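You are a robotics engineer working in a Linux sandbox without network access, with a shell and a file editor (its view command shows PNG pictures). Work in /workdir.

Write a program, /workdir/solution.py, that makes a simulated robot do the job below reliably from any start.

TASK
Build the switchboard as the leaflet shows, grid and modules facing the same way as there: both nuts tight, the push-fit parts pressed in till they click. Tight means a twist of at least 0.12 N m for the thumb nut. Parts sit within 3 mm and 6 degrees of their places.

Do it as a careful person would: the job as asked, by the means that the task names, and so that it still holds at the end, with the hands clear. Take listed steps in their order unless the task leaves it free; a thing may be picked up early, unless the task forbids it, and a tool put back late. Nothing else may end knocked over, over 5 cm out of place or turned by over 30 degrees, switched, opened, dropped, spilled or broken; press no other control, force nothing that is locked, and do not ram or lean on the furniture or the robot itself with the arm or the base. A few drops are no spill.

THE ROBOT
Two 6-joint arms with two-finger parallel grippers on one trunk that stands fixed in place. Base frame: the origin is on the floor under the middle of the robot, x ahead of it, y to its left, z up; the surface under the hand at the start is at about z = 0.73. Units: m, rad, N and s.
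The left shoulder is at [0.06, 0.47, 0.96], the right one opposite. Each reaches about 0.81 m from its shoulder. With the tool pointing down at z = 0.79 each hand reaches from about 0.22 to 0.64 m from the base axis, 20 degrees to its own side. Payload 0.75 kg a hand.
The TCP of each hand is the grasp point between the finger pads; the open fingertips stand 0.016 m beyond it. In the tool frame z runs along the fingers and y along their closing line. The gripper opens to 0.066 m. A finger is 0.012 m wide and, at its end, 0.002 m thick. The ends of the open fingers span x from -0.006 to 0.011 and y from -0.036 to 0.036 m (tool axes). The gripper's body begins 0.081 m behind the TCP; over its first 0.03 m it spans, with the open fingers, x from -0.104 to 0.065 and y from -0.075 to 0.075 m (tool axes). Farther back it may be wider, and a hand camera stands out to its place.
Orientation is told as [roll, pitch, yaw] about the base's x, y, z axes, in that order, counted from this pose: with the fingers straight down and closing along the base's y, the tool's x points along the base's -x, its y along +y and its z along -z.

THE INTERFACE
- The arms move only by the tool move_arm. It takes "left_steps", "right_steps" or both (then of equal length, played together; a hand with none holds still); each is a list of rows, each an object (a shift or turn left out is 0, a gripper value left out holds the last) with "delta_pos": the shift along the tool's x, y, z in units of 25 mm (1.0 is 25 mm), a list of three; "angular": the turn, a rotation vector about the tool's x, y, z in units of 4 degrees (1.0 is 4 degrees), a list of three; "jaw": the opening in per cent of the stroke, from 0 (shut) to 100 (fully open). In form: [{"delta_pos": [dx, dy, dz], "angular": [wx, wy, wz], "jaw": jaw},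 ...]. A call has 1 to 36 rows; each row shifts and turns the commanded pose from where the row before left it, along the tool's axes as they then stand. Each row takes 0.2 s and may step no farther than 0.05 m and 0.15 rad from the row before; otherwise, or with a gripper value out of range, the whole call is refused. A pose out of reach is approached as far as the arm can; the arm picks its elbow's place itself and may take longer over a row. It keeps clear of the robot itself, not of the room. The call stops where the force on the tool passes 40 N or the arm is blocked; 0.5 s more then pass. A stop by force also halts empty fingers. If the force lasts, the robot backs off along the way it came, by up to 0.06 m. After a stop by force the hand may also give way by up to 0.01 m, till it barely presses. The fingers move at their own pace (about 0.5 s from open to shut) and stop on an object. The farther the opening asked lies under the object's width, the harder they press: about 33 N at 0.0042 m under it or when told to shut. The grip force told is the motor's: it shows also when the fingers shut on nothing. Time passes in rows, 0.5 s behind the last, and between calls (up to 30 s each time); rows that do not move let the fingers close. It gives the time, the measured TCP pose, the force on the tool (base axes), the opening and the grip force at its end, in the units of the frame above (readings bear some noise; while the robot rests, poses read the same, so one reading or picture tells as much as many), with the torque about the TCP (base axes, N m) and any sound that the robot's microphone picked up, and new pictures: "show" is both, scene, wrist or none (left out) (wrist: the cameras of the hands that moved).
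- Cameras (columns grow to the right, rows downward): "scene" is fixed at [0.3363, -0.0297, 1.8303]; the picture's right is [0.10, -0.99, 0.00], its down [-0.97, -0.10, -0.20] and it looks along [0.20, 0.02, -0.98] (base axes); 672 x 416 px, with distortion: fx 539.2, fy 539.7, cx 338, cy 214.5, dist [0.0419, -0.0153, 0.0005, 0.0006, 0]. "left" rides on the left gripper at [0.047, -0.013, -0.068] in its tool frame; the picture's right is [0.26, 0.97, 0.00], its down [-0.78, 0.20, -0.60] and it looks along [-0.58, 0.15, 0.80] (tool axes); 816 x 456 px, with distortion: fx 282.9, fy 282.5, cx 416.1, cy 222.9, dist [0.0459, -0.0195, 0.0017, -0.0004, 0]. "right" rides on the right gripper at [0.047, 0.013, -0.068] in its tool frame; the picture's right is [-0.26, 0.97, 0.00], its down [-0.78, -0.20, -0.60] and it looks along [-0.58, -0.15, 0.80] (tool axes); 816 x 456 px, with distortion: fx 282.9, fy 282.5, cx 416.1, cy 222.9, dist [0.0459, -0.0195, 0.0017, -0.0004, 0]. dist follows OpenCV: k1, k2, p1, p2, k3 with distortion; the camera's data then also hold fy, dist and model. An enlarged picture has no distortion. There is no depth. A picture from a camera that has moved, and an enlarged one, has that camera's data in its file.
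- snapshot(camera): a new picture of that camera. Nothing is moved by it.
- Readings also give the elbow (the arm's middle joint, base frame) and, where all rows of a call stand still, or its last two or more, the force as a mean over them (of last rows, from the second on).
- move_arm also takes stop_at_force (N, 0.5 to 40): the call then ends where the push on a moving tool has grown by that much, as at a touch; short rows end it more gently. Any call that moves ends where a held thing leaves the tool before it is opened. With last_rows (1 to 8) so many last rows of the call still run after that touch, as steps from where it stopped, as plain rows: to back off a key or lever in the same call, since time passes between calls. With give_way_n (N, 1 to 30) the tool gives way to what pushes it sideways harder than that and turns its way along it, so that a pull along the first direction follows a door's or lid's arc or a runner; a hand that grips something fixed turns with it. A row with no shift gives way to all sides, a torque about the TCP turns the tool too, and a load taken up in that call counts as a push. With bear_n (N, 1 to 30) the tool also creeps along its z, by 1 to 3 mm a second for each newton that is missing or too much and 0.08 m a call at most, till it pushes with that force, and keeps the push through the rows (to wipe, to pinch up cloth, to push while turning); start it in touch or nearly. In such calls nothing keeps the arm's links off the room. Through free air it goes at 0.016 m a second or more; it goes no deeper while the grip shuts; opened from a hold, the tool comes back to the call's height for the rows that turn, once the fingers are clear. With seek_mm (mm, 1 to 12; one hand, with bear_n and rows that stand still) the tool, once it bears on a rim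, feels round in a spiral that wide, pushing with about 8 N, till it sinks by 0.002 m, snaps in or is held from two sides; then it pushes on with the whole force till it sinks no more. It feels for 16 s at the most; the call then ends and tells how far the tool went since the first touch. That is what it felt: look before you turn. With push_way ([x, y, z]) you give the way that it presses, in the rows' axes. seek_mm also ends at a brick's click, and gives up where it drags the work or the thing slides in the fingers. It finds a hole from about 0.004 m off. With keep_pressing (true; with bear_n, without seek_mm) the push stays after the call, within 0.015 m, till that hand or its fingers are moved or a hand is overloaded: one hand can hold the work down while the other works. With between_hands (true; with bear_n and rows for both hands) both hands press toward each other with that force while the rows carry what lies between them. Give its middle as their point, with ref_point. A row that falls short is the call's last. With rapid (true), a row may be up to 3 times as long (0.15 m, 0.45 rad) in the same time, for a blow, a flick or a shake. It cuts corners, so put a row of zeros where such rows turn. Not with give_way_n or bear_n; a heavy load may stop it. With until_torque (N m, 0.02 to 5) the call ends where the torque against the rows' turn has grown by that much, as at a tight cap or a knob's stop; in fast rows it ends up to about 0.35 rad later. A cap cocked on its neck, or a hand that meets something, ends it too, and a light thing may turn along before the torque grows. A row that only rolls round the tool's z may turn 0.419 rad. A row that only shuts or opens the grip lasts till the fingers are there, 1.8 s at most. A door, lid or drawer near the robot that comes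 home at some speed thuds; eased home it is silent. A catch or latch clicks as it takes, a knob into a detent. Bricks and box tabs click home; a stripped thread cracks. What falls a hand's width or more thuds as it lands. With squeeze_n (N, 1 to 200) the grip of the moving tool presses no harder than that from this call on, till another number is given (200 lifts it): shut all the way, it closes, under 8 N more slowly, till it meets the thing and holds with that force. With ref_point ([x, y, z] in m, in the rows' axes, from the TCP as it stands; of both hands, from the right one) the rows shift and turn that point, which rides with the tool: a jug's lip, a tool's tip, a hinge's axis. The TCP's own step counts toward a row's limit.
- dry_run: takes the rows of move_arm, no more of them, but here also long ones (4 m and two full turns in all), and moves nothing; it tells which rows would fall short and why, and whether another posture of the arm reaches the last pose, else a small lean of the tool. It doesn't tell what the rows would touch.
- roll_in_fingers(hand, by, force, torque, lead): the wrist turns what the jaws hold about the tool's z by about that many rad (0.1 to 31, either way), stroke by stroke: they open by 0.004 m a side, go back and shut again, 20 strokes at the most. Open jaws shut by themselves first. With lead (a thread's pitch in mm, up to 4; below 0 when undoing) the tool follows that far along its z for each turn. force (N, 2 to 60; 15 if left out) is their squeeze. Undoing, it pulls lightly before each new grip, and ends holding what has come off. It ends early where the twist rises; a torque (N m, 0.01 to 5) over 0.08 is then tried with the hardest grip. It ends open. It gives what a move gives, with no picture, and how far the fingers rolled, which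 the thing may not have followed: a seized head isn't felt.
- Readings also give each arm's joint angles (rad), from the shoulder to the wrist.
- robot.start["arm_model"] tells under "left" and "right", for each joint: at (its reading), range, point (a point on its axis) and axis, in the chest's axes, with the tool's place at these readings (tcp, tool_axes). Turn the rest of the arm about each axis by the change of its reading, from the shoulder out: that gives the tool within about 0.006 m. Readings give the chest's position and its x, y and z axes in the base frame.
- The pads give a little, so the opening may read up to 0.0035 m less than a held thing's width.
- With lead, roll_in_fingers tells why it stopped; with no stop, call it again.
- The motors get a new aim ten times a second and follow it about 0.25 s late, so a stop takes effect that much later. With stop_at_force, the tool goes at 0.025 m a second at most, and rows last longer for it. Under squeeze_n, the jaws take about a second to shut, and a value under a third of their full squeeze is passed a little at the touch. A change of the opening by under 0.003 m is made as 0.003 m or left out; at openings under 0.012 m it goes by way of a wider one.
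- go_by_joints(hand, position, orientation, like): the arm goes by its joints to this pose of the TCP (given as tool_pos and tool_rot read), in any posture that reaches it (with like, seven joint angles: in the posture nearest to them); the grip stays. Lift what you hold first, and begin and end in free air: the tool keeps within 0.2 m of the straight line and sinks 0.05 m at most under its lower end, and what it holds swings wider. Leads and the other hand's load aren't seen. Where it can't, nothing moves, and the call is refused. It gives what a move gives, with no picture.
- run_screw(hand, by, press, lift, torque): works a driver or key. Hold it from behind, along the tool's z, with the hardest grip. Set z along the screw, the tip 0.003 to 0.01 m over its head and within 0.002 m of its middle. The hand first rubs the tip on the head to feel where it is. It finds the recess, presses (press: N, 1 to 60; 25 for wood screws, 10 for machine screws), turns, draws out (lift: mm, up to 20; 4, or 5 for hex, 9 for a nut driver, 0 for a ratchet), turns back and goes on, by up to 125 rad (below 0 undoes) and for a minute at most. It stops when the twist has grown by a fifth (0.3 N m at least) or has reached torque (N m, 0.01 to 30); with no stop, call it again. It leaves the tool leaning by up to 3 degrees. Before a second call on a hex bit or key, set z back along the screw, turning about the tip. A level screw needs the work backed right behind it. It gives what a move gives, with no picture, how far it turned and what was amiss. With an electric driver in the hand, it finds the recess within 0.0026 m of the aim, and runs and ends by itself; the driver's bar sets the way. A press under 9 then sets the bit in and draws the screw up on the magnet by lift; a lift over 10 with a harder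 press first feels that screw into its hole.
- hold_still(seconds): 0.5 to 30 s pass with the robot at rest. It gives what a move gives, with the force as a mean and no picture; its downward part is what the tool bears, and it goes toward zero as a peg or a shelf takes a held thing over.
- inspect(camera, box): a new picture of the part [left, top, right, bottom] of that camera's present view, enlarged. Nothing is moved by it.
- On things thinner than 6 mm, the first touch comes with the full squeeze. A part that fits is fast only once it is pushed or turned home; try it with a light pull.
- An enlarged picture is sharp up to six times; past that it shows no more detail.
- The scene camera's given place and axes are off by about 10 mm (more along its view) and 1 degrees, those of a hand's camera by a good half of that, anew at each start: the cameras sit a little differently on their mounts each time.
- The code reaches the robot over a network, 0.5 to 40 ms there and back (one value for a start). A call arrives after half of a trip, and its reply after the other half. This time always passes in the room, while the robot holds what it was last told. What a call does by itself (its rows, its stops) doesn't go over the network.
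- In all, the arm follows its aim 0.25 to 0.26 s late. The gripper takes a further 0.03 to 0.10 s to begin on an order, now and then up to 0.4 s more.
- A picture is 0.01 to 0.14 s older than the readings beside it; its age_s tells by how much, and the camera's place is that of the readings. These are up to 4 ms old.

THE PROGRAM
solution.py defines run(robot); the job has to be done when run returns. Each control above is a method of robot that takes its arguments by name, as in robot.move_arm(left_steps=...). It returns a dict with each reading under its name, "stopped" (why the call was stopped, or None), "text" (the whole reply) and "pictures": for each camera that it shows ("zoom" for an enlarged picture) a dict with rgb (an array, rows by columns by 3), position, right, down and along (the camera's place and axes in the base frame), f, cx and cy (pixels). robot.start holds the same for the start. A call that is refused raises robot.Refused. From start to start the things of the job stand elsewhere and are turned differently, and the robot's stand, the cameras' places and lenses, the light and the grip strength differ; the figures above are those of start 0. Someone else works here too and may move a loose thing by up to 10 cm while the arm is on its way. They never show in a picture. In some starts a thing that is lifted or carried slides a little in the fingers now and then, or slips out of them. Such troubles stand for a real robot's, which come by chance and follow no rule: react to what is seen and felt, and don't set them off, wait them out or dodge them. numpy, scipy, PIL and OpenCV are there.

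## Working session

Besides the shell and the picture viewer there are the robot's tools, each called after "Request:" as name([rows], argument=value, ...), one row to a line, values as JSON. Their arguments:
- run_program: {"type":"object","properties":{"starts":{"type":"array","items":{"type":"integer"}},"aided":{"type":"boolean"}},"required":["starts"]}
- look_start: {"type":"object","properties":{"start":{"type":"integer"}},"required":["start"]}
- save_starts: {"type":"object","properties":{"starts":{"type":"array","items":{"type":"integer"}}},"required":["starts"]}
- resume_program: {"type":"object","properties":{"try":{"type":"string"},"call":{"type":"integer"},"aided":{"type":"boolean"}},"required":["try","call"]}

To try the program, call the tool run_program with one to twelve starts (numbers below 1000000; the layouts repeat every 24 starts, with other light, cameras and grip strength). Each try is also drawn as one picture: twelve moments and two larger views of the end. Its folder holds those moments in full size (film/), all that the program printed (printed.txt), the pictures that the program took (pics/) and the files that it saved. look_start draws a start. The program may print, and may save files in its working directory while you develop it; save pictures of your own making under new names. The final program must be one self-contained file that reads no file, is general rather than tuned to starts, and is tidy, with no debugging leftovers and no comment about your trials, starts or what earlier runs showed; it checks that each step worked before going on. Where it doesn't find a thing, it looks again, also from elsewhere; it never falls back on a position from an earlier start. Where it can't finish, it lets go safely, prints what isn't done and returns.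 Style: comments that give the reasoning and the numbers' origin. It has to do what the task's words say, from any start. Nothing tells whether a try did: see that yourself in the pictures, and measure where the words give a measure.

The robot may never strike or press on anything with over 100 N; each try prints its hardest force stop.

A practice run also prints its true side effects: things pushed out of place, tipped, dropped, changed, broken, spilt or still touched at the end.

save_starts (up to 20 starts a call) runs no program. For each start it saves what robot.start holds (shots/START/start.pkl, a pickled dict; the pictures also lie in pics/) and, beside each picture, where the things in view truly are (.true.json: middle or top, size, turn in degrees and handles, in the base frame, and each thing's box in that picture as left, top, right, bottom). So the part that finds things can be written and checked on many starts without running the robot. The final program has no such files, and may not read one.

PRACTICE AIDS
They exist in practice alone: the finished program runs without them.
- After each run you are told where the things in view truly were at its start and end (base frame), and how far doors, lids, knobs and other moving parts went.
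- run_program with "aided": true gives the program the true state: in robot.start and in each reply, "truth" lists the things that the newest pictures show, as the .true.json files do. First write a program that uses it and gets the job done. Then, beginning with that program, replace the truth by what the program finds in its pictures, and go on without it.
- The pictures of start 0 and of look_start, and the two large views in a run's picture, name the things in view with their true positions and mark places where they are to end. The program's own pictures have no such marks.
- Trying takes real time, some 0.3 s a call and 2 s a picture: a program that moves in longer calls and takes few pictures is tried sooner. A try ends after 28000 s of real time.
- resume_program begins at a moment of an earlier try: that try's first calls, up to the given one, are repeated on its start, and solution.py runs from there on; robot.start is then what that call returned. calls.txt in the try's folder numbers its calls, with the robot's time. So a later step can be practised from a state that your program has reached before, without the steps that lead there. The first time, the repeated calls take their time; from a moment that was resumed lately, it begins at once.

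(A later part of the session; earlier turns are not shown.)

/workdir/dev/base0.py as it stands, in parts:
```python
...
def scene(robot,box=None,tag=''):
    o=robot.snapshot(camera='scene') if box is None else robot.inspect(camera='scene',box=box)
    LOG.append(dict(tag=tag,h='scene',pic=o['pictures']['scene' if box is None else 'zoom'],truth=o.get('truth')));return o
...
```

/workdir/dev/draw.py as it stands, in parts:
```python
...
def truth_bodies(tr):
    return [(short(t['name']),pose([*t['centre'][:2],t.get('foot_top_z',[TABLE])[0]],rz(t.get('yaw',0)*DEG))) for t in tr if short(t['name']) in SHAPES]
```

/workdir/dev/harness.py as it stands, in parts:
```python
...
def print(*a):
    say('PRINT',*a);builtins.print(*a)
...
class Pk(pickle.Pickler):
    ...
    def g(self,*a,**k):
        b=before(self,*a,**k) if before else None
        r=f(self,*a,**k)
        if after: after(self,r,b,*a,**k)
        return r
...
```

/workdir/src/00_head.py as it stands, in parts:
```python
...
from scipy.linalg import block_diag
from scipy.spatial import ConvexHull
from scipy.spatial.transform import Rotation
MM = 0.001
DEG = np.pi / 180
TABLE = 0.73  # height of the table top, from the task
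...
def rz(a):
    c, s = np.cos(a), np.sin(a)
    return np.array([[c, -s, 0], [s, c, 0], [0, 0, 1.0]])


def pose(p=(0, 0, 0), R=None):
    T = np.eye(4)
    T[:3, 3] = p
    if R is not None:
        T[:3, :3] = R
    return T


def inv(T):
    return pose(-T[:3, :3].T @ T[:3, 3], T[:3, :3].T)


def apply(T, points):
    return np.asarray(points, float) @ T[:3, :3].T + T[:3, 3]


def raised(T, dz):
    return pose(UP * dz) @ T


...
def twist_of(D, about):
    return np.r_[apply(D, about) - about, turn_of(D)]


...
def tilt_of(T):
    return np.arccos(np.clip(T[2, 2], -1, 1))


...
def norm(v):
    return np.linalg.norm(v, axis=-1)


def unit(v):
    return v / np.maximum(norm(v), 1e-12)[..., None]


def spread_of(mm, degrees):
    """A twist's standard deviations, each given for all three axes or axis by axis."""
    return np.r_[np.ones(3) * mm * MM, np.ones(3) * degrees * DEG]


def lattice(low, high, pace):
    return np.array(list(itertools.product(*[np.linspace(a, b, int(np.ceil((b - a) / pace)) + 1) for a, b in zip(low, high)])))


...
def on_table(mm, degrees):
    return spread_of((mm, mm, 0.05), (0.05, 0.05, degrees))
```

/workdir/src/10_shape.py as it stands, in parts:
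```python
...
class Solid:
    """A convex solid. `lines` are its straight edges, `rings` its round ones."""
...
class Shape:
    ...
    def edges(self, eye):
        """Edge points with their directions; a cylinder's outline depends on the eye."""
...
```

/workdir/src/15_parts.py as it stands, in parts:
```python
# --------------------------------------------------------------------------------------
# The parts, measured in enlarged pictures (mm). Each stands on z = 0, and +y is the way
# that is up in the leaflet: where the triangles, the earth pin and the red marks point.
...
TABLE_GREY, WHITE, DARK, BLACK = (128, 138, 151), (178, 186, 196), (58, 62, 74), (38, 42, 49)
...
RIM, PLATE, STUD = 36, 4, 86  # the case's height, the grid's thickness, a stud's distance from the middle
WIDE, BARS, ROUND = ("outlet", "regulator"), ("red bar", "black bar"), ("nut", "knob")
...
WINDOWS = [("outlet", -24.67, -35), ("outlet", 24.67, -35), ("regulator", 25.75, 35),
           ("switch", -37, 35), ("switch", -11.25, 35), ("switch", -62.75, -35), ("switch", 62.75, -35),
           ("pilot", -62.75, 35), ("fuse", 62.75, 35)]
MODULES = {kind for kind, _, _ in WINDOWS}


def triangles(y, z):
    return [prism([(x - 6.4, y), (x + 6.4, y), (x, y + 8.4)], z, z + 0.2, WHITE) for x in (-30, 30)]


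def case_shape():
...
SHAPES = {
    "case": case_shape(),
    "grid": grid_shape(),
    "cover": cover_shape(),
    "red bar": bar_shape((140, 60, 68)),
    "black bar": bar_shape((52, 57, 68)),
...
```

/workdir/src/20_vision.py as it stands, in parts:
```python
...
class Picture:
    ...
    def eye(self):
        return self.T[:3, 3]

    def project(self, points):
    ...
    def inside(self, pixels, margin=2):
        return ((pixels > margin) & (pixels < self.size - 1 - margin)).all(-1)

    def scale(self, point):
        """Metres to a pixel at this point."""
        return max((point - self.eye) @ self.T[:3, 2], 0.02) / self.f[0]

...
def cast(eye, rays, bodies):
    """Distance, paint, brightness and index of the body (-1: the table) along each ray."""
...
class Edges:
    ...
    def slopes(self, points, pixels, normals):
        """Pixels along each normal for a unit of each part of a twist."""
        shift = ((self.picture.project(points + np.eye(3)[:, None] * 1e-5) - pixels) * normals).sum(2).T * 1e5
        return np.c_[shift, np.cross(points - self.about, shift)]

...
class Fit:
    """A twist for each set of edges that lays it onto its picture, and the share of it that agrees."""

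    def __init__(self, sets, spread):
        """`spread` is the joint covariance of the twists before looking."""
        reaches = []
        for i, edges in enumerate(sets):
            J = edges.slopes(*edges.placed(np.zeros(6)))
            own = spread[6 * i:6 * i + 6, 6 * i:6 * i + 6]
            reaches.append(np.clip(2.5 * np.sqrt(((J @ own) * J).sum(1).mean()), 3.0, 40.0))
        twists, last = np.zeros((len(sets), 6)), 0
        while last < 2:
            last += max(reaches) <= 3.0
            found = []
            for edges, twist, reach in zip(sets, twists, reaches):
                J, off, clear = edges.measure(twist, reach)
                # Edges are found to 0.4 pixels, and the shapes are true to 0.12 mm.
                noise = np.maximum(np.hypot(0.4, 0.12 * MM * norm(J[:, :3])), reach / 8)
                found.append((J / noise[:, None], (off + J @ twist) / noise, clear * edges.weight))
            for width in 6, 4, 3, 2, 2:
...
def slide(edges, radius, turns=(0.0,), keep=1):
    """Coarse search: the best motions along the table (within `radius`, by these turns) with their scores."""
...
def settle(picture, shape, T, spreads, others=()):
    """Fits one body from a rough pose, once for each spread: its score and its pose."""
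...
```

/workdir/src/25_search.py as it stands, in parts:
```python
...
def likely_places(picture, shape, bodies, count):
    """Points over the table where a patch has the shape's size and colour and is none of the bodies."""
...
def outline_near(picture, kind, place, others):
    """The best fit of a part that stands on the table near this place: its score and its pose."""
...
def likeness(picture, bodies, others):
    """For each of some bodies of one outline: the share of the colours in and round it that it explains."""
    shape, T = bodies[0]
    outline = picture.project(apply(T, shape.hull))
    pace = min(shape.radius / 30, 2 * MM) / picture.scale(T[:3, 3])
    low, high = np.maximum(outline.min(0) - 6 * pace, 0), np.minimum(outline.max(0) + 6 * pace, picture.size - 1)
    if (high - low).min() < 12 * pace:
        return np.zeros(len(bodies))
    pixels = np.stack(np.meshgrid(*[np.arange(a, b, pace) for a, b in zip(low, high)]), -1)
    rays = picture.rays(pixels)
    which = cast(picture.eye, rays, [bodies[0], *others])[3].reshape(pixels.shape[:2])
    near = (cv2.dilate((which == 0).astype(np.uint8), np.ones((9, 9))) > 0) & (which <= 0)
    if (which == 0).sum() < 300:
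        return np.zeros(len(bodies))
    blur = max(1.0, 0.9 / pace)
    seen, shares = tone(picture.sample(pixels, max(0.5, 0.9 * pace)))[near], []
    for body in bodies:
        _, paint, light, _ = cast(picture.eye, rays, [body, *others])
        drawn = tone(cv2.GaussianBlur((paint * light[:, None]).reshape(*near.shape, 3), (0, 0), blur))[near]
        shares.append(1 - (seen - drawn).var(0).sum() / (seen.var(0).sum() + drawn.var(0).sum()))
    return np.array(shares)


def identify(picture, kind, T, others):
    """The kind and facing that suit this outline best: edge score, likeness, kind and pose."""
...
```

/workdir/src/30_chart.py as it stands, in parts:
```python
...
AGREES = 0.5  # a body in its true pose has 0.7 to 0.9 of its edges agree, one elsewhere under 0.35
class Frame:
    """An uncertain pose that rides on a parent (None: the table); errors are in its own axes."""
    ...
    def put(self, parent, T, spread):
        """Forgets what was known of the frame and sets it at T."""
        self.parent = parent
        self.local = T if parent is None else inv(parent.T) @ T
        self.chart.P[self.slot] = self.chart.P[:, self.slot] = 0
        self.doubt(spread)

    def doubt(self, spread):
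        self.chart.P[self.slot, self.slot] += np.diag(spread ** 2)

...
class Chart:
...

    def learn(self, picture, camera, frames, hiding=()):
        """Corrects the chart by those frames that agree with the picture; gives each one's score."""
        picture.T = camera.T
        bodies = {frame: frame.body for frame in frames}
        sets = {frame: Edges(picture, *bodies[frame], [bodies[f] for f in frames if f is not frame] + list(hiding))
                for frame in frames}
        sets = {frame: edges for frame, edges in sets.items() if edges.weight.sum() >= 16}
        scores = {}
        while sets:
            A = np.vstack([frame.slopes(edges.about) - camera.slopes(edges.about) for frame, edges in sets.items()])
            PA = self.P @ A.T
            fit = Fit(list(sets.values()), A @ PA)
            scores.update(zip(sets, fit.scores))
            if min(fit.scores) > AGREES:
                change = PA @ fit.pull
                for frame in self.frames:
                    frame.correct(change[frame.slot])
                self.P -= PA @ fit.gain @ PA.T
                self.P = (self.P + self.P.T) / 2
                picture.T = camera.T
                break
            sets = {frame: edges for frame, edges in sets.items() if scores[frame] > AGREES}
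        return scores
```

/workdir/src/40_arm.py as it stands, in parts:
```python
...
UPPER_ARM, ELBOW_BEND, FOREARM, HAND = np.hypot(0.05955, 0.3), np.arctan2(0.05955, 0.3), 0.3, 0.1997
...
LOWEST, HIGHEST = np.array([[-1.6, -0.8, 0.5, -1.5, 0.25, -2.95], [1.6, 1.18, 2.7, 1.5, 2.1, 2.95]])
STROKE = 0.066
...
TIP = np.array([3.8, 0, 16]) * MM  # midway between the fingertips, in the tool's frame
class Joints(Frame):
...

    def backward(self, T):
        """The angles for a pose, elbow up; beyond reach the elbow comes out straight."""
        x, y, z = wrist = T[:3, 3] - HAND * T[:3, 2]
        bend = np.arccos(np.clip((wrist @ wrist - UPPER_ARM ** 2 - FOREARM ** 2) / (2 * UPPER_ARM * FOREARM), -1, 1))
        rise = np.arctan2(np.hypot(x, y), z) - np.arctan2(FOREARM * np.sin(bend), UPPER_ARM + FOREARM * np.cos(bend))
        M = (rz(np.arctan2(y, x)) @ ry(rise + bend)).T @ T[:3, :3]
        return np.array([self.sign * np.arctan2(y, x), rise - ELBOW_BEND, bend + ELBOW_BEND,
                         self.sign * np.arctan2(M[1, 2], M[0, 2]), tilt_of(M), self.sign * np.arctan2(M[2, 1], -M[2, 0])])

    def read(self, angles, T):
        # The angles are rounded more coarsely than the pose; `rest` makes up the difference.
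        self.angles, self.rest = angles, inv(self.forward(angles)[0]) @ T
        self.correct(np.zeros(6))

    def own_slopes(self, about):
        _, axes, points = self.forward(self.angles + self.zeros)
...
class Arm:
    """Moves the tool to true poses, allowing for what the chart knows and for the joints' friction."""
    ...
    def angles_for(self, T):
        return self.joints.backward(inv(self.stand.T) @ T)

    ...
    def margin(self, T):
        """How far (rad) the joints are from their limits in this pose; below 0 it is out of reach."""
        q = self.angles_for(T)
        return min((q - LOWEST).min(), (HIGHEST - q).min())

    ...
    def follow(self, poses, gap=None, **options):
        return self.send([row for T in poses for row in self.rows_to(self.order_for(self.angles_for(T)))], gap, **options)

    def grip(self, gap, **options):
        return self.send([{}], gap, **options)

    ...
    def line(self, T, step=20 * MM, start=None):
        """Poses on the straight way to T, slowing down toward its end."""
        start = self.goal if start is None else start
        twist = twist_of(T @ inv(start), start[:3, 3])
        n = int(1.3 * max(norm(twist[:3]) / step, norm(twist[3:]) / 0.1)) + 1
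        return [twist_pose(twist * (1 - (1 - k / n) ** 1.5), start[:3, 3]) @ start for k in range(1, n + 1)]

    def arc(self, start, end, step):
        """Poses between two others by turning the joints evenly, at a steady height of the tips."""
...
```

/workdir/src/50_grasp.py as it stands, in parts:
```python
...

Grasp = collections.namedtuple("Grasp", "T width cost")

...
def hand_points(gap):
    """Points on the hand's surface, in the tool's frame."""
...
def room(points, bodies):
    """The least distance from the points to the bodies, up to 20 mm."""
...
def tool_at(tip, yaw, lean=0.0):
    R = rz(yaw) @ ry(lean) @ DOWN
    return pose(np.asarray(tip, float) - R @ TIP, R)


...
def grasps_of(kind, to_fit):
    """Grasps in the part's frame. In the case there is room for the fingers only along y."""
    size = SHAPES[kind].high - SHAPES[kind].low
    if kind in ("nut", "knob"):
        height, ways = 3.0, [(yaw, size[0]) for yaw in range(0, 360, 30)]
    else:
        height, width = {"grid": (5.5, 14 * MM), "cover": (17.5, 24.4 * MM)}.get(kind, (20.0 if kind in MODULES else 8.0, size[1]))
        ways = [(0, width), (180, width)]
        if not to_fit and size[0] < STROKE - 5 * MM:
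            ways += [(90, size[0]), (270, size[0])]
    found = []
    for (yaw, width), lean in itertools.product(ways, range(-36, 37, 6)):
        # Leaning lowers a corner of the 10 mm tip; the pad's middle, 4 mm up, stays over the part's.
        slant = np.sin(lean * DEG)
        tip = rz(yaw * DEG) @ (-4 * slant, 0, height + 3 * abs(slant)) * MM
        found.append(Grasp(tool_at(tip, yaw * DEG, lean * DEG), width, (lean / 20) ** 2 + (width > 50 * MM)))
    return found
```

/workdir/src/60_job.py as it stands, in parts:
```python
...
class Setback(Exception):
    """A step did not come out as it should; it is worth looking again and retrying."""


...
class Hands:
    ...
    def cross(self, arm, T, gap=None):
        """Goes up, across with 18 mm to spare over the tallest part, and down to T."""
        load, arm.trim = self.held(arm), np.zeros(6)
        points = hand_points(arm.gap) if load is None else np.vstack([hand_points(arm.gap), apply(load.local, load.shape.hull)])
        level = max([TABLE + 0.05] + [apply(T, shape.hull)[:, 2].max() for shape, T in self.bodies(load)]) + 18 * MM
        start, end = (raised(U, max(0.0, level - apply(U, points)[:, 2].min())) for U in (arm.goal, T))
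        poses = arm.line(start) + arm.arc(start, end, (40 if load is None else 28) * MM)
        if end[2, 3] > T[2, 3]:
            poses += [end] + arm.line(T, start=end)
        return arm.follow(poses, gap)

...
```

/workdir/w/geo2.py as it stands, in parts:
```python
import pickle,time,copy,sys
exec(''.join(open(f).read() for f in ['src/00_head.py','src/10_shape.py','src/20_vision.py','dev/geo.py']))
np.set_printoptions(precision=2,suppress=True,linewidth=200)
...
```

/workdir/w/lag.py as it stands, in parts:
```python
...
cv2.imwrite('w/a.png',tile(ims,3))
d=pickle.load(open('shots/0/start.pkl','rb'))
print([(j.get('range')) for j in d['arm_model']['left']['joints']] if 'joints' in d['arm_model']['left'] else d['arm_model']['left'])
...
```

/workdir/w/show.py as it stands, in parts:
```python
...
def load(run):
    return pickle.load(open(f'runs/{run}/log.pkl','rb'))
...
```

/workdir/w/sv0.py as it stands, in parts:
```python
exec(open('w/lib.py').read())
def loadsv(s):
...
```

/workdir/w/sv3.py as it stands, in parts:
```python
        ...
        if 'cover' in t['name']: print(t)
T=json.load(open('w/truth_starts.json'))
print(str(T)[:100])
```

```bash
cd /workdir && git init -q 2>/dev/null; printf 'runs\nshots\npics\nstart0\nw/*.pkl\nw/*.png\n' > .gitignore; git add -A >/dev/null 2>&1; git commit -qm wip 2>/dev/null; python - <<'EOF'
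s=open('src/20_vision.py').read()
s=s.replace('''    def __init__(self, sets, spread):
        """`spread` is the joint covariance of the twists before looking."""
        reaches = []
''','''    def __init__(self, sets, spread, coarse=False):
        """`spread` is the joint covariance of the twists before looking."""
        reaches, twists = [], np.zeros((len(sets), 6))
''').replace('''            reaches.append(np.clip(2.5 * np.sqrt(((J @ own) * J).sum(1).mean()), 3.0, 40.0))
        twists, last = np.zeros((len(sets), 6)), 0
''','''            reach = 2.5 * np.sqrt(((J @ own) * J).sum(1).mean())
            radius = 1.6 * reach * edges.picture.scale(edges.about)
            # From far off, single edge points would take the wrong edges: slide the whole outline first.
            if coarse and reach > 8 and radius > 12 * MM:
                step = 3 * MM / norm(edges.points - edges.about).max()
                n = min(8, round(2.5 * np.sqrt(own[5, 5]) / step))
                _, D = slide(edges, min(radius, 0.11), np.arange(-n, n + 1) * step)[0]
                twists[i], reach = twist_of(D, edges.about), max(8, min(reach / 6, 20))
            reaches.append(np.clip(reach, 3.0, 40.0))
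        last = 0
''')
open('src/20_vision.py','w').write(s)
s=open('src/30_chart.py').read()
s=s.replace('fit = Fit(list(sets.values()), A @ PA)','fit = Fit(list(sets.values()), A @ PA, coarse=True)')
s=s.replace('''    def learn(self''','''    def tie(self, frame, camera):
        """Notes that the frame was placed by this camera's picture, and so shares the camera's errors."""
        A = frame.slopes(frame.p) - camera.slopes(frame.p)
        H = np.vstack([np.cross(unit(frame.p - camera.p), A[:3].T).T / MM, A[5] / (2 * DEG)])
        PH = self.P @ H.T
        self.P -= PH @ np.linalg.solve(H @ PH + np.eye(4), PH.T)

    def learn(self''')
open('src/30_chart.py','w').write(s)
s=open('src/25_search.py').read()
s=s.replace('''    if (which == 0).sum() < 300:
''','''    if (which == 0).sum() < max(300, 0.5 * (cast(picture.eye, rays, bodies[:1])[3] == 0).sum()):
''')
open('src/25_search.py','w').write(s)
EOF
git mv -f src/60_job.py w/60_job_old.py 2>/dev/null || mv src/60_job.py w/60_job_old.py
cat > src/60_bench.py <<'EOF'
# --------------------------------------------------------------------------------------
# The bench: both arms, and where the parts are.
# --------------------------------------------------------------------------------------

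KIT = ["case", "grid", "cover", *[kind for kind, _, _ in WINDOWS], *BARS, "knob", "nut", "nut"]
LARGE = KIT[:3]
# All that a hand can hide from the scene camera, with that camera's error added.
HAND_BLOCK = Shape([Solid([(x * a, y * b, z) for x, y, z in ((25, 55, 30), (110, 95, -70), (110, 60, -230))
                           for a in (-1, 1) for b in (-1, 1)], BLACK)], 4)
# Places (x, y on the arm's own side, degrees toward the middle) from which a hand camera overlooks the table.
LOOKOUTS = [(0.45, 0.15, 17), (0.52, 0.33, 85), (0.3, 0.33, 70), (0.28, 0.42, 0)]


class Setback(Exception):
    """A step did not come out as it should; it is worth looking again and retrying."""


class Part(Frame):
    def __init__(self, chart, kind):
        super().__init__(chart, None, np.eye(4), np.zeros(6), SHAPES[kind])
        self.kind = kind
        self.lost = True  # its pose is unknown
        self.missed = False  # the last picture that should have shown it did not


class Bench:
    def __init__(self, robot):
        self.robot, self.chart = robot, Chart()
        self.arms = [Arm(robot, self.chart, side) for side in ("left", "right")]
        self.scene = Frame(self.chart, None, Picture(robot.start["pictures"]["scene"]).T, spread_of((10, 10, 20), 1))
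        self.parts = [Part(self.chart, kind) for kind in KIT]
        self.case, self.grid, self.cover = self.parts[:3]
        self.parked = set()

    def known(self):
        return [part for part in self.parts if not part.lost]

    def loose(self):
        return [part for part in self.known() if part.parent is None and part.kind not in LARGE]

    def bodies(self, *but):
        return [part.body for part in self.known() if part not in but]

    def held(self, arm):
        return next((part for part in self.known() if part.parent is arm.tool), None)

    def cross(self, arm, T, gap=None):
        """Goes up, across with 18 mm to spare over the tallest part, and down to T."""
        load, arm.trim = self.held(arm), np.zeros(6)
        points = hand_points(arm.gap)
        if load:
            points = np.vstack([points, apply(load.local, load.shape.hull)])
        level = max([TABLE + 0.05] + [apply(U, shape.hull)[:, 2].max() for shape, U in self.bodies(load)]) + 18 * MM
        start, end = (raised(U, max(0.0, level - apply(U, points)[:, 2].min())) for U in (arm.goal, T))
        poses = arm.line(start) + arm.arc(start, end, (28 if load else 40) * MM)
        if end[2, 3] > T[2, 3]:
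            poses += [end] + arm.line(T, start=end)
        if not arm.follow(poses, gap):
            raise Setback(f"the {arm.side} arm was stopped on its way")

    def park(self, arm):
        """Takes the arm out of the other one's way and of the scene camera's view."""
        if arm not in self.parked:
            self.cross(arm, tool_at((0.33, -0.49 * arm.sign, TABLE + 0.14), 0))
            self.parked.add(arm)

    def travel(self, arm, T, gap=None):
        for other in self.arms:
            if other is not arm:
                self.park(other)
        self.parked.discard(arm)
        self.cross(arm, T, gap)

    def study(self, picture, camera, hiding):
        for part in self.known():
            part.doubt(spread_of((0.1, 0.1, 0.01), (0.01, 0.01, 0.05)))
        scores = self.chart.learn(picture, camera, self.known(), hiding)
        for part, score in scores.items():
            if score > AGREES or picture.scale(part.p) < 0.9 * MM:
                part.missed = score < AGREES
        return {part for part, score in scores.items() if score > AGREES}

    def look(self, arm):
        """Takes a hand picture and gives the parts that are where the chart has them."""
        self.view = arm.picture()
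        return self.study(self.view, arm.camera, [arm.tool.body])

    def zoom(self, wide, point, radius):
        """An enlarged scene picture round a point, with about 0.5 mm to a pixel."""
        wide.T = self.scene.T
        half = np.minimum(wide.size / wide.size[1] * max(0.1, radius + 0.02) / wide.scale(point), wide.size / 2 - 1)
        middle = np.clip(wide.project(point), half, wide.size - 1 - half)
        reply = self.robot.inspect(camera="scene", box=[round(v) for v in np.r_[middle - half, middle + half]])
        picture = Picture(reply["pictures"]["zoom"])
        picture.T = self.scene.T
        return picture

    def search(self, wide, camera, hiding):
        """Looks for the lost parts in a picture, the large ones first."""
        def lost(kind):
            return next((part for part in self.parts if part.lost and part.kind == kind), None)
        for wanted in filter(lost, dict.fromkeys(KIT)):
            shape = SHAPES[wanted]
            for place in likely_places(wide, shape, self.bodies() + hiding, 14):
                if not lost(wanted):
                    break
                picture = self.zoom(wide, place, 1.3 * shape.radius) if camera is self.scene else wide
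                score, T = outline_near(picture, wanted, place, self.bodies() + hiding)
                if score < 0.35:
                    continue
                # True parts score 0.7 and more and have a likeness of 0.5 and more; false ones 0.56 and 0.3.
                score, share, kind, T = identify(picture, wanted, T, self.bodies() + hiding)
                part = lost(kind)
                if part and score > 0.6 and share > 0.35 and room(apply(T, shape.points), self.bodies()) > -2 * MM:
                    part.lost = part.missed = False
                    part.put(None, T, on_table(50, 10))
                    self.chart.tie(part, camera)

    def confirm(self, wide, hiding):
        """Checks each known part that the scene camera has in view."""
        due = [part for part in self.known() if wide.inside(wide.project(part.p))]
        while due:
            part = due.pop(0)
            seen = self.study(self.zoom(wide, part.p, part.shape.radius), self.scene, hiding)
            due = [other for other in due if other not in seen]

    def survey(self):
        """Brings the chart up to date: anything loose may have been moved meanwhile."""
        for arm in self.arms:
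            self.park(arm)
        hands = [(HAND_BLOCK, arm.tool.T) for arm in self.arms]
        wide = Picture(self.robot.snapshot(camera="scene")["pictures"]["scene"])
        wide.T = self.scene.T
        self.confirm(wide, hands)
        for part in self.parts:
            part.lost |= part.missed and part.parent is None and part is not self.case
        if len(self.known()) < len(KIT):
            self.search(wide, self.scene, hands)
            self.confirm(wide, hands)

    def lookout(self, arm, x, y, degrees):
        self.travel(arm, tool_at((x, -arm.sign * y, TABLE + 0.13), arm.sign * degrees * DEG), STROKE)
        return self.look(arm)

    def scout(self):
        """Looks with the hand cameras for what the scene camera did not find."""
        for place, arm in itertools.product(LOOKOUTS, self.arms):
            if len(self.known()) < len(KIT):
                self.lookout(arm, *place)
                self.search(self.view, arm.camera, [arm.tool.body])

    def calibrate(self, arm):
        """Finds where the hand camera sits by the fingers in its picture, then the arm's errors by the parts."""
        picture = arm.picture()
        starts = [arm.tool.T @ pose(shift) for shift in itertools.product((-7 * MM, 0, 7 * MM), repeat=3)]
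        _, T = max((settle(picture, arm.tool.shape, T, [spread_of(3, 0.01)]) for T in starts), key=lambda fit: fit[0])
        arm.camera.local = inv(T) @ arm.camera.T
        self.chart.learn(picture, arm.camera, [arm.tool])
        arm.grip(STROKE / 2)
        self.chart.learn(arm.picture(), arm.camera, [arm.tool])
        for place in LOOKOUTS[:2]:
            self.lookout(arm, *place)


EOF
cat > src/64_plan.py <<'EOF'
# --------------------------------------------------------------------------------------
# Planning. With its tool upright an arm reaches 0.6 m from the shoulder. Case, grid and
# cover stand farther off, so they are pulled nearer, and what is in their way is moved first.
# --------------------------------------------------------------------------------------

Hold = collections.namedtuple("Hold", "cost arm grasp")
FACING = rz(-90 * DEG)  # as in the leaflet, seen from the robot
WORKPLACE = pose((0.335, 0, TABLE), FACING)  # as near as the robot's stand lets the fingers come
REACHED = 0.58  # x at which the middle of grid or cover can be gripped
# Where the shut fingertips go to pull a large part, and the y of the face that they then bear on (mm, its frame).
HOOKS = {"case": ((0, -38, 20), -59), "grid": ((0, 22, 7), 14), "cover": ((0, -32, 11), -49)}
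SPOTS = lattice((0.29, -0.5, TABLE), (0.57, 0.48, TABLE), 0.02)


def strain(arm, T):
    """A cost for holding the tool at T and just over it; infinite where the arm cannot."""
    q = arm.angles_for(T)
    margin = min((q - LOWEST).min(), (HIGHEST - q).min())
    if margin < 0 or arm.margin(raised(T, 0.06)) < -0.15 or T[0, 3] < 0.265:
        return np.inf
    return 6 * max(0.0, 0.3 - margin) + 0.3 * q[3] ** 2 + 0.05 * q[5] ** 2


def crowding(T, gap, bodies):
    """A cost for how near the open hand comes to bodies, table and walls; infinite where it touches."""
    points = apply(T, hand_points(gap))
    spare = room(points, bodies)
    if spare < 1 * MM or points[:, 2].min() < TABLE or np.abs(points[:, 1]).max() > 0.59:
        return np.inf
    return max(0.0, 1 - spare / (4 * MM))


def turns_of(kind, T):
    """The poses in which a part lies as at T."""
    return [T @ pose(R=rz(a * DEG)) for a in range(0, 360, 30)] if kind in ROUND else [T]


class Planner(Bench):
    def seat_of(self, part):
        """Where the part is to go, in the case's frame."""
        return next(seat for kind, seat in self.to_do if kind == part.kind)

    def holds(self, part, candidates):
        """Those of the holds in which the part can be taken where it lies, the easiest first."""
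        found, bodies = [], self.bodies(part)
        for cost, arm, grasp in candidates:
            cost += strain(arm, part.T @ grasp.T)
            if cost < np.inf:
                found.append(Hold(cost + crowding(part.T @ grasp.T, grasp.opening, bodies), arm, grasp))
        return sorted((hold for hold in found if hold.cost < np.inf), key=lambda hold: hold.cost)

    def any_holds(self, part):
        return self.holds(part, [Hold(g.cost, arm, g) for arm in self.arms for g in grasps_of(part.kind, False)])

    def fitting_holds(self, part):
        """The holds in which the part can be put into its seat."""
        seats = turns_of(part.kind, (WORKPLACE if self.is_far(self.case) else self.case.T) @ self.seat_of(part))
        found = [Hold(grasp.cost + 1.5 * min(strain(arm, seat @ grasp.T) for seat in seats), arm, grasp)
                 for arm in self.arms for grasp in grasps_of(part.kind, True)]
        return sorted((hold for hold in found if hold.cost < np.inf), key=lambda hold: hold.cost)

    def is_far(self, part):
        limit = WORKPLACE[0, 3] + 0.04 if part is self.case else REACHED + 0.025
        return not part.lost and part.parent is None and part.p[0] > limit

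    def haul(self, part):
        """How a large part is pulled in: the arm, the tool's poses, and the part's pose at the end."""
        start = part.T if part.T[0, 1] > 0 else part.T @ pose(R=rz(np.pi))
        end = WORKPLACE if part is self.case else pose((REACHED, part.p[1], TABLE), FACING)
        hook, face = HOOKS[part.kind]
        first, last = apply(start, np.array(hook) * MM), apply(end, np.array((0, face, hook[2])) * MM)
        arm, poses = min(self.arms, key=lambda arm: norm(first - arm.stand.p)), []
        for tip in np.linspace(first, last, int(norm(last - first) / 0.01) + 2):
            x, y, _ = tip - arm.stand.p
            # The tool leans outward as far as it takes to keep the wrist within 0.585 m.
            lean = np.arcsin(np.clip((np.hypot(x, y) - 0.585) / (HAND + TIP[2]), 0, 0.85))
            poses.append(tool_at(tip, np.arctan2(y, x), lean))
        return arm, poses, end @ inv(start) @ part.T

    def lane(self, part):
        """Points that the part and the hand pass through while it is pulled in; it swings into line on the way."""
        _, poses, end = self.haul(part)
        block = lattice(part.shape.low + (0, 0, 5 * MM), part.shape.high * (1, 1, 0) + (0, 0, 5 * MM), 0.012)
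        points = [apply(pose(p, R), block) for p in np.linspace(part.p, end[:3, 3], 12) for R in (part.T[:3, :3], end[:3, :3])]
        points = np.vstack(points + [apply(T, hand_points(0)) for T in poses])
        return points[points[:, 2] < TABLE + 0.05]

    def in_the_way(self, part):
        lane = self.lane(part)
        return [other for other in self.loose() if room(lane, [other.body]) < 12 * MM]

    def spot_for(self, part, holds):
        """One of the holds, and a free place to set the part down in it, from which it is easily fitted."""
        taken = [apply(T, shape.points) for shape, T in self.bodies(part)]
        taken += [self.lane(large) for large in self.parts[:3] if self.is_far(large)]
        spare = cKDTree(np.vstack(taken)[:, :2]).query(SPOTS[:, :2])[0] - norm(part.shape.high[:2])
        # Short ways, room for the fingers, and the scene camera's view (the middle) are preferred.
        costs = 2 * norm(SPOTS - part.p) + 2 * np.abs(SPOTS[:, 1]) + np.where(spare > 0.018, np.maximum(0, 0.035 - spare) * 100, np.inf)
        later = self.fitting_holds(part)
        later = [hold for arm in self.arms for hold in [h for h in later if h.arm is arm][:12]]
        best = np.inf, None, None
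        for index in np.argsort(costs):
            if costs[index] + holds[0].cost + min(h.cost for h in later) + 0.3 >= best[0]:
                break
            for angle in range(0, 360, 30):
                T = pose(SPOTS[index], rz(angle * DEG))
                cost, hold = min(((h.cost + strain(h.arm, T @ h.grasp.T), h) for h in holds), key=lambda c: c[0])
                if costs[index] + cost < best[0]:
                    cost += costs[index] + min([15] + [h.cost + strain(h.arm, T @ h.grasp.T) for h in later])
                    if cost < best[0] and crowding(T @ hold.grasp.T, hold.grasp.opening, self.bodies(part)) < np.inf:
                        best = cost, hold, T
        if best[1] is None:
            raise Setback(f"there is no free place for the {part.kind}")
        return best[1:]


EOF
python - <<'EOF'
s=open('/workdir/src/00_head.py').read()
s=s.replace('import ConvexHull','import ConvexHull, cKDTree')
open('/workdir/src/00_head.py','w').write(s)
s=open('/workdir/src/50_grasp.py').read()
s=s.replace('"T width cost"','"T width opening cost"')
s=s.replace('''    for (yaw, width), lean in itertools.product(ways, range(-36, 37, 6)):''','''    # A nut is turned about the tool's own axis, so the tool has to be upright for that.
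    for (yaw, width), lean in itertools.product(ways, [0] if to_fit and kind == "nut" else range(-36, 37, 6)):''')
s=s.replace('width, (lean / 20) ** 2','width, min(width + 10 * MM, STROKE), (lean / 20) ** 2')
open('/workdir/src/50_grasp.py','w').write(s)
s=open('/workdir/src/15_parts.py').read()
s=s.replace('''MODULES = {kind for kind, _, _ in WINDOWS}
''','''MODULES = {kind for kind, _, _ in WINDOWS}
# The leaflet's steps: each part with its seat in the case's frame.
STEPS = [(kind, pose(np.array(place) * MM)) for kind, *place in [
    ("red bar", 0, 28, 10), ("black bar", 0, -28, 10), ("grid", 0, 0, RIM),
    ("nut", STUD, 0, RIM + PLATE), ("nut", -STUD, 0, RIM + PLATE), *[(*window, 28) for window in WINDOWS],
    ("cover", 0, 0, RIM), ("knob", 25.75, 35, 58)]]
''')
open('/workdir/src/15_parts.py','w').write(s)
EOF
cat > w/plan0.py <<'EOF'
exec(open('w/lib.py').read())
class R:
    start=pickle.load(open('shots/0/start.pkl','rb'))
    def go_by_joints(s,**k): return s.start
TS=json.load(open('w/truth_starts.json'))
for s in sys.argv[1:]:
    t0=time.time()
    J=Planner(R());J.to_do=list(STEPS);out=[]
    for k,T in truth_bodies(TS[s])+[('cover',pose((.685,-.278,TABLE),FACING))]:
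        p=next((p for p in J.parts if p.lost and p.kind==k),None)
        if p: p.lost=False;p.put(None,T,np.zeros(6))
    def aside(parts):
        c=[(h[0].cost,p,h) for p in parts for h in [J.any_holds(p)] if h]
        if not c: out.append('STUCK(%s %s)'%(parts[0].kind,parts[0].p[:2]));parts[0].put(None,pose((.3,.45,TABLE),FACING),np.zeros(6));return
        _,p,h=min(c,key=lambda c:c[0])
        hold,T=J.spot_for(p,h[:40]);p.put(None,T,np.zeros(6));out.append('>%s %.1f(%d,%d)'%(p.kind[:3],hold.cost,T[0,3]*100,T[1,3]*100))
    def pull(p):
        while J.in_the_way(p): aside(J.in_the_way(p))
        arm,poses,end=J.haul(p);p.put(None,end,np.zeros(6));out.append('PULL %s %.2f'%(p.kind,min(arm.margin(T) for T in poses)))
    pull(J.case)
    while J.to_do:
        kind,seat=J.to_do[0]
        ps=[p for p in J.known() if p.kind==kind and p.parent is None]
        if not ps: J.to_do.pop(0);continue
        if kind in LARGE and J.is_far(ps[0]): pull(ps[0])
        c=[(h[0].cost,p,h[0]) for p in ps for h in [J.holds(p,J.fitting_holds(p))] if h and h[0].cost<5]
        if not c:
            aside(ps)
            if len(out)>60: break
            continue
        _,p,h=min(c,key=lambda c:c[0]);p.put(J.case,J.case.T@seat,np.zeros(6));J.to_do.pop(0)
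        out.append('%s%s%d'%(kind[:2],h.arm.side[0].upper(),round(180-tilt_of(h.grasp.T)/DEG)))
    print(s,'%.0fs'%(time.time()-t0),' '.join(out),flush=True)
EOF
export OMP_NUM_THREADS=1; (python w/plan0.py 0 1 2 & python w/plan0.py 3 4 5; wait)
```

```text
3 25s >out 0.0(37,18) >red 0.6(37,28) >bla 1.7(31,-18) PULL case -0.30 reL6 blR0 >swi 0.2(47,9) >swi 0.0(44,20) >swi 0.1(37,28) >swi 1.0(28,21) PULL grid -0.30 grL6 nuR0 >nut 0.8(44,4) nuL0 ouL0 ouL6 reR6 swL0 swL6 swL0 swL6 piR18 fuR0 PULL cover -0.30 coR6 knR0
Still running in the background as job /tmp/bash_jobs.1000/55c9a3686c47 (pid 3054).
```

```bash
cd /workdir && kill -- -$(cat /tmp/bash_jobs.1000/55c9a3686c47/pid); python - <<'EOF'
s=open('/workdir/src/64_plan.py').read()
s=s.replace('''            # The tool leans outward as far as it takes to keep the wrist within 0.585 m.
            lean = np.arcsin(np.clip((np.hypot(x, y) - 0.585) / (HAND + TIP[2]), 0, 0.85))
            poses.append(tool_at(tip, np.arctan2(y, x), lean))''','''            # The tool points outward as far as it takes to keep the wrist within 0.585 m.
            lean = np.arcsin(np.clip((np.hypot(x, y) - 0.583) / (HAND + TIP[2]), 0, 0.85))
            poses.append(tool_at(tip, np.arctan2(y, x), -lean))''')
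open('/workdir/src/64_plan.py','w').write(s)
s=open('/workdir/w/plan0.py').read()
s=s.replace("while J.in_the_way(p): aside","while J.in_the_way(p) and len(out)<50: aside")
open('/workdir/w/plan0.py','w').write(s)
EOF
export OMP_NUM_THREADS=1; (timeout 250 python w/plan0.py 0 1 2 & timeout 250 python w/plan0.py 4 5 6; wait) | cut -c1-600
```

```text
(no output)
```

```bash
cd /workdir && sed -i 's/len(out)<50/len(out)<28/; s/len(out)>60/len(out)>34/' w/plan0.py && sed -i "s/^    def aside(parts):/    def aside(parts):\n        if V: print(out[-3:],'%.0f'%(time.time()-t0),flush=True)/; s/^TS=/import os;V=os.environ.get('V')\nTS=/" w/plan0.py && V=1 OMP_NUM_THREADS=1 timeout 70 python w/plan0.py 0 | head -30
```

```text
[] 0
['>nut 0.1(44,-18)'] 0
['>nut 0.1(44,-18)', '>nut 0.1(28,-15)'] 1
['>nut 0.1(44,-18)', '>nut 0.1(28,-15)', '>swi 0.3(37,18)'] 1
['>swi 0.3(37,18)', '>bla 1.6(37,-21)', 'PULL case 0.03'] 1
['>red 3.0(54,38)', 'reL12', 'blR0'] 1
['reL12', 'blR0', '>out 0.0(28,24)'] 2
['blR0', '>out 0.0(28,24)', '>swi 0.1(44,16)'] 3
['>out 0.0(28,24)', '>swi 0.1(44,16)', '>swi 0.3(44,34)'] 4
['PULL grid -0.07', 'grL6', 'nuR0'] 5
['grL6', 'nuR0', '>nut 0.0(44,-18)'] 22
['nuR0', '>nut 0.0(44,-18)', '>nut 0.0(44,-18)'] 37
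['>nut 0.0(44,-18)', '>nut 0.0(44,-18)', '>nut 0.0(44,-18)'] 53
['>nut 0.0(44,-18)', '>nut 0.0(44,-18)', '>nut 0.0(44,-18)'] 67
```

```bash
cd /workdir && python - <<'EOF'
s=open('src/40_arm.py').read()
a=s.index('    def backward');b=s.index('    def read(')
s=s[:a]+'''    def backward(self, T):
        """The angles for a pose or an array of poses, elbow up; beyond reach the elbow comes out straight."""
        x, y, z = np.moveaxis(T[..., :3, 3] - HAND * T[..., :3, 2], -1, 0)
        swing = np.arctan2(y, x)
        bend = np.arccos(np.clip((x * x + y * y + z * z - UPPER_ARM ** 2 - FOREARM ** 2) / (2 * UPPER_ARM * FOREARM), -1, 1))
        rise = np.arctan2(np.hypot(x, y), z) - np.arctan2(FOREARM * np.sin(bend), UPPER_ARM + FOREARM * np.cos(bend))
        # The tool's three axes as seen along the forearm's own three.
        ahead, left, up = np.moveaxis(T[..., :3, :3], (-2, -1), (0, 1))
        out, side = np.cos(swing) * ahead + np.sin(swing) * left, np.cos(swing) * left - np.sin(swing) * ahead
        c, s = np.cos(rise + bend), np.sin(rise + bend)
        under, along = c * out - s * up, s * out + c * up
        return np.stack([self.sign * swing, rise - ELBOW_BEND, bend + ELBOW_BEND, self.sign * np.arctan2(side[2], under[2]),
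                         np.arccos(np.clip(along[2], -1, 1)), self.sign * np.arctan2(along[1], -along[0])], -1)

'''+s[b:]
s=s.replace("return min((q - LOWEST).min(), (HIGHEST - q).min())","return np.minimum(q - LOWEST, HIGHEST - q).min(-1)")
open('src/40_arm.py','w').write(s)
s=open('src/64_plan.py').read()
a=s.index('def strain');b=s.index('def crowding')
s=s[:a]+'''def strain(arm, T):
    """A cost for holding the tool at T (a pose or an array of them) and over it; infinite where the arm cannot."""
    q, margin = arm.angles_for(T), arm.margin(T)
    can = (margin > 0) & (arm.margin(raised(T, 0.06)) > -0.15) & (T[..., 0, 3] > 0.265)
    return np.where(can, 6 * np.maximum(0, 0.3 - margin) + 0.3 * q[..., 3] ** 2 + 0.05 * q[..., 5] ** 2, np.inf)


'''+s[b:]
a=s.index('        # Short ways');
s=s[:a]+'''        spots, spare = SPOTS[spare > 0.018], spare[spare > 0.018]
        poses = np.array([pose(spot, rz(angle * DEG)) for spot in spots for angle in range(0, 360, 30)]).reshape(-1, 4, 4)
        now = np.array([hold.cost + strain(hold.arm, poses @ hold.grasp.T) for hold in holds])
        later = np.min([hold.cost + strain(hold.arm, poses @ hold.grasp.T) for hold in self.fitting_holds(part)], axis=0)
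        # Short ways, the scene camera's view (the middle) and room for the fingers are preferred.
        liking = 2 * norm(spots - part.p) + 2 * np.abs(spots[:, 1]) + 100 * np.maximum(0, 0.035 - spare)
        costs = now.min(0) + np.minimum(later, 15) + np.repeat(liking, 12)
        for index in np.argsort(costs)[:200]:
            hold, T = holds[now[:, index].argmin()], poses[index]
            if costs[index] + crowding(T @ hold.grasp.T, hold.grasp.opening, self.bodies(part)) < np.inf:
                return hold, T
        raise Setback(f"there is no free place for the {part.kind}")


'''
s=s.replace("return [T @ pose(R=rz(a * DEG)) for a in range(0, 360, 30)] if kind in ROUND else [T]","return np.array([T @ pose(R=rz(a * DEG)) for a in range(0, 360, 30 if kind in ROUND else 360)])")
s=s.replace("min(strain(arm, seat @ grasp.T) for seat in seats)","strain(arm, seats @ grasp.T).min()")
open('src/64_plan.py','w').write(s)
EOF
sed -i 's/h\[:40\]/h/' w/plan0.py
export OMP_NUM_THREADS=1; (timeout 280 python w/plan0.py $(seq 0 11) & timeout 280 python w/plan0.py $(seq 12 23); wait) | sed 's/([0-9-]*,[0-9-]*)//g; s/ 0\.[0-9] / /g; s/PULL //g' | cut -c1-330
```

```text
0 7s >nut >nut >swi >bla 1.6 case 0.03 >red 3.0 reL12 blR0 >out >swi >swi >swi grid -0.07 grL6 nuR0 >nut 1.4 nuL0 ouL0 ouL6 reR6 swL0 swL6 swL0 swL12 >pil piR18 fuR6 cover 0.04 coR6 knR0
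12 8s >nut >nut >red >bla 2.4 case -0.02 reL6 blL0 >out >swi >swi >swi 1.1 grid -0.02 grL6 nuR0 >nut nuL0 ouL0 ouL6 reR6 swL0 swL6 swL0 swL12 piR18 fuR0 cover 0.04 coR6 knR0
1 6s >out >nut >bla 1.4 >red 1.5 case 0.02 reL6 blR0 >swi >swi >swi 1.2 grid -0.04 grL6 nuR0 >nut 1.7 nuL0 ouL0 ouL6 reR6 swL0 swL6 swL0 swL12 piR18 fuR0 cover 0.04 coR6 knR0
13 5s >nut >nut >red 1.4 >swi 1.9 >bla 2.4 case 0.01 reR6 blR0 >swi 1.0 grid -0.06 grL6 nuR0 >nut nuL0 ouL0 ouL6 reR6 swL0 swL6 swL0 swL12 piR18 fuR0 cover 0.04 coR6 knR0
2 7s >nut >out >nut >red >bla 1.2 case -0.00 reL6 blR0 >swi >swi grid -0.01 grL6 nuR0 >nut 1.0 nuL0 ouL0 ouL6 reR6 swL0 swL6 swL0 >swi 1.7 swL12 >pil piR18 fuR0 cover 0.04 coR6 knR0
14 9s >kno >nut >out >bla >red 1.6 case -0.01 reL12 blR0 >swi >swi >swi >swi grid -0.01 grL6 nuR0 >nut nuL0 ouL0 ouL6 reR6 swL0 swL6 swL0 swL12 piR18 fuR0 cover 0.04 coR6 knR0
3 5s >out >red >bla 1.7 case 0.03 reL6 blR0 >swi >swi >swi >swi 1.0 grid -0.02 grL6 nuR0 >nut nuL0 ouL0 ouL6 reR6 swL0 swL6 swL0 swL12 piR18 fuR0 cover 0.04 coR6 knR0
4 6s >out >nut >bla 1.2 >red 1.2 case 0.00 reL6 blR0 >swi >out >swi >swi >swi 1.2 grid -0.03 grL6 nuR0 >nut 1.7 nuL0 ouL0 ouL6 reR6 swL0 swL6 swL0 swL12 >pil piR18 fuR0 cover 0.04 coR6 knR0
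15 9s >reg >out >nut >red >swi 1.2 >bla 3.3 case 0.01 reL6 blR0 >out >swi >swi grid -0.02 grL6 nuR0 >nut nuL0 ouL0 ouL6 reR0 swL0 swL6 swL0 swL12 piR24 fuR0 >kno cover 0.04 coR6 knR0
16 23s >red >bla 1.0 case 0.03 reL6 blR0 >swi >swi >swi >swi grid -0.03 grL6 nuR0 >nut >nut >nut >nut >nut >nut >nut >nut >nut >nut >nut >nut >nut >nut >nut >nut >nut >nut >nut >nut >nut >nut >nut 0.0
5 26s >nut >swi >bla 1.7 >red 2.1 case 0.01 reL6 blR0 >out >swi >swi grid -0.03 grL6 nuR0 >nut >nut >nut >nut >nut >nut >nut >nut >nut >nut >nut >nut >nut >nut >nut >nut >nut >nut >nut >nut >nut >nut 0.0
17 6s >nut >swi >red 1.0 >bla 1.2 case -0.02 reL6 blR0 >swi >out >swi >swi grid -0.02 grL6 nuR0 >nut nuL0 ouL0 ouL6 reR6 swL0 swL6 swL0 swL6 piR18 fuR0 cover 0.04 coR6 knR0
6 6s >out >bla >nut >red 2.8 case 0.01 reL12 blR0 >swi >swi >swi >swi grid -0.06 grL6 nuR0 >nut 1.0 nuL0 ouL0 ouL6 >reg reR0 swL0 swL6 swL0 swL12 piR18 fuR0 cover 0.04 coR6 knR0
7 4s >nut >out >red >bla case 0.01 reL6 blR0 >swi >swi grid -0.01 grL6 nuR0 >nut 1.1 nuL0 ouL0 ouL6 reR12 swL0 swL6 swL0 swL12 piR18 fuR0 cover 0.04 coR6 knR0
18 7s >reg >swi >red 1.3 >bla 1.9 case -0.01 reL6 blR0 >swi >out >swi grid -0.00 grL6 nuR0 >nut 1.5 nuL0 ouL0 ouL6 reR0 swL0 swL6 swL0 swL12 >pil piR18 fuR0 >kno cover 0.04 coR6 knR0
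8 5s >out >red >bla 1.4 >nut 2.0 case 0.01 reL6 blL0 >out >swi >swi 1.6 grid -0.06 grL6 nuR0 >nut 1.5 nuL0 ouL0 ouL6 reR6 swL0 swL6 swL12 >swi 1.5 swL12 piR18 fuR0 cover 0.04 coR6 knR0
19 7s >nut >out >nut >red >bla 1.3 case 0.02 reL6 blR0 >swi >swi >swi >swi 1.4 grid -0.00 grL6 nuR0 >nut 1.0 nuL0 ouL0 ouL6 >reg reR0 swL0 swL6 swL0 swL12 >pil piR18 fuR0 cover 0.04 coR6 knR0
9 7s >kno >nut >out >swi >red >bla 1.6 case 0.01 reR6 blR0 >swi >swi >swi grid -0.01 grL6 nuR0 >nut 1.1 nuL0 ouL0 ouL6 reR6 swL0 swL6 swL0 swL12 piR18 fuR0 cover 0.04 coR6 knR0
20 4s >out >bla >red 1.1 case 0.03 reL12 blR0 >swi >out >swi >swi >swi 1.1 grid -0.01 grL6 nuR0 >nut 1.6 nuL0 ouL0 ouL6 reR6 swL0 swL6 swL0 swL12 piR18 fuR0 cover 0.04 coR6 knR0
21 4s >out >reg >red >swi >bla 1.8 case 0.02 reL6 blR0 >swi >swi >swi grid -0.02 grL6 nuR0 >nut 1.6 nuL0 ouL0 ouL6 reR0 swL0 swL6 swL0 swL12 piR18 fuR0 cover 0.04 coR6 knR0
10 7s >reg >swi >red 1.8 >bla 1.9 case 0.02 reR6 blR0 >swi >swi >out >swi 1.4 grid -0.01 grL6 nuR0 >nut nuL0 ouL0 ouL6 reR0 swL0 swL6 swL0 swL12 piR18 fuR0 >kno cover 0.04 coR6 knR0
22 7s >nut >bla 1.2 >red 1.5 case -0.00 reL6 blR0 >swi >swi >swi >swi 1.2 grid -0.02 grL6 nuR0 >nut 1.6 nuL0 ouL0 ouL6 reR6 swL0 swL6 swL0 swL12 piR18 fuR0 >kno cover 0.04 coR6 knR0
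11 5s >nut >bla >red 2.4 case 0.02 reL6 blR0 >out >swi >out >swi >swi >swi 1.3 grid -0.02 grL6 nuR0 >nut nuL0 ouL0 ouL6 reR0 swL0 swL6 swL0 swL12 >pil piR18 fuR0 cover 0.04 coR6 knR0
23 5s >out >nut >swi >red >bla 2.0 case -0.01 reR6 blR0 >swi >swi >swi grid -0.02 grL6 nuR0 >nut nuL0 ouL0 ouL6 reR6 swL0 swL6 swL0 swL12 piR18 fuR0 cover 0.04 coR6 knR0
```

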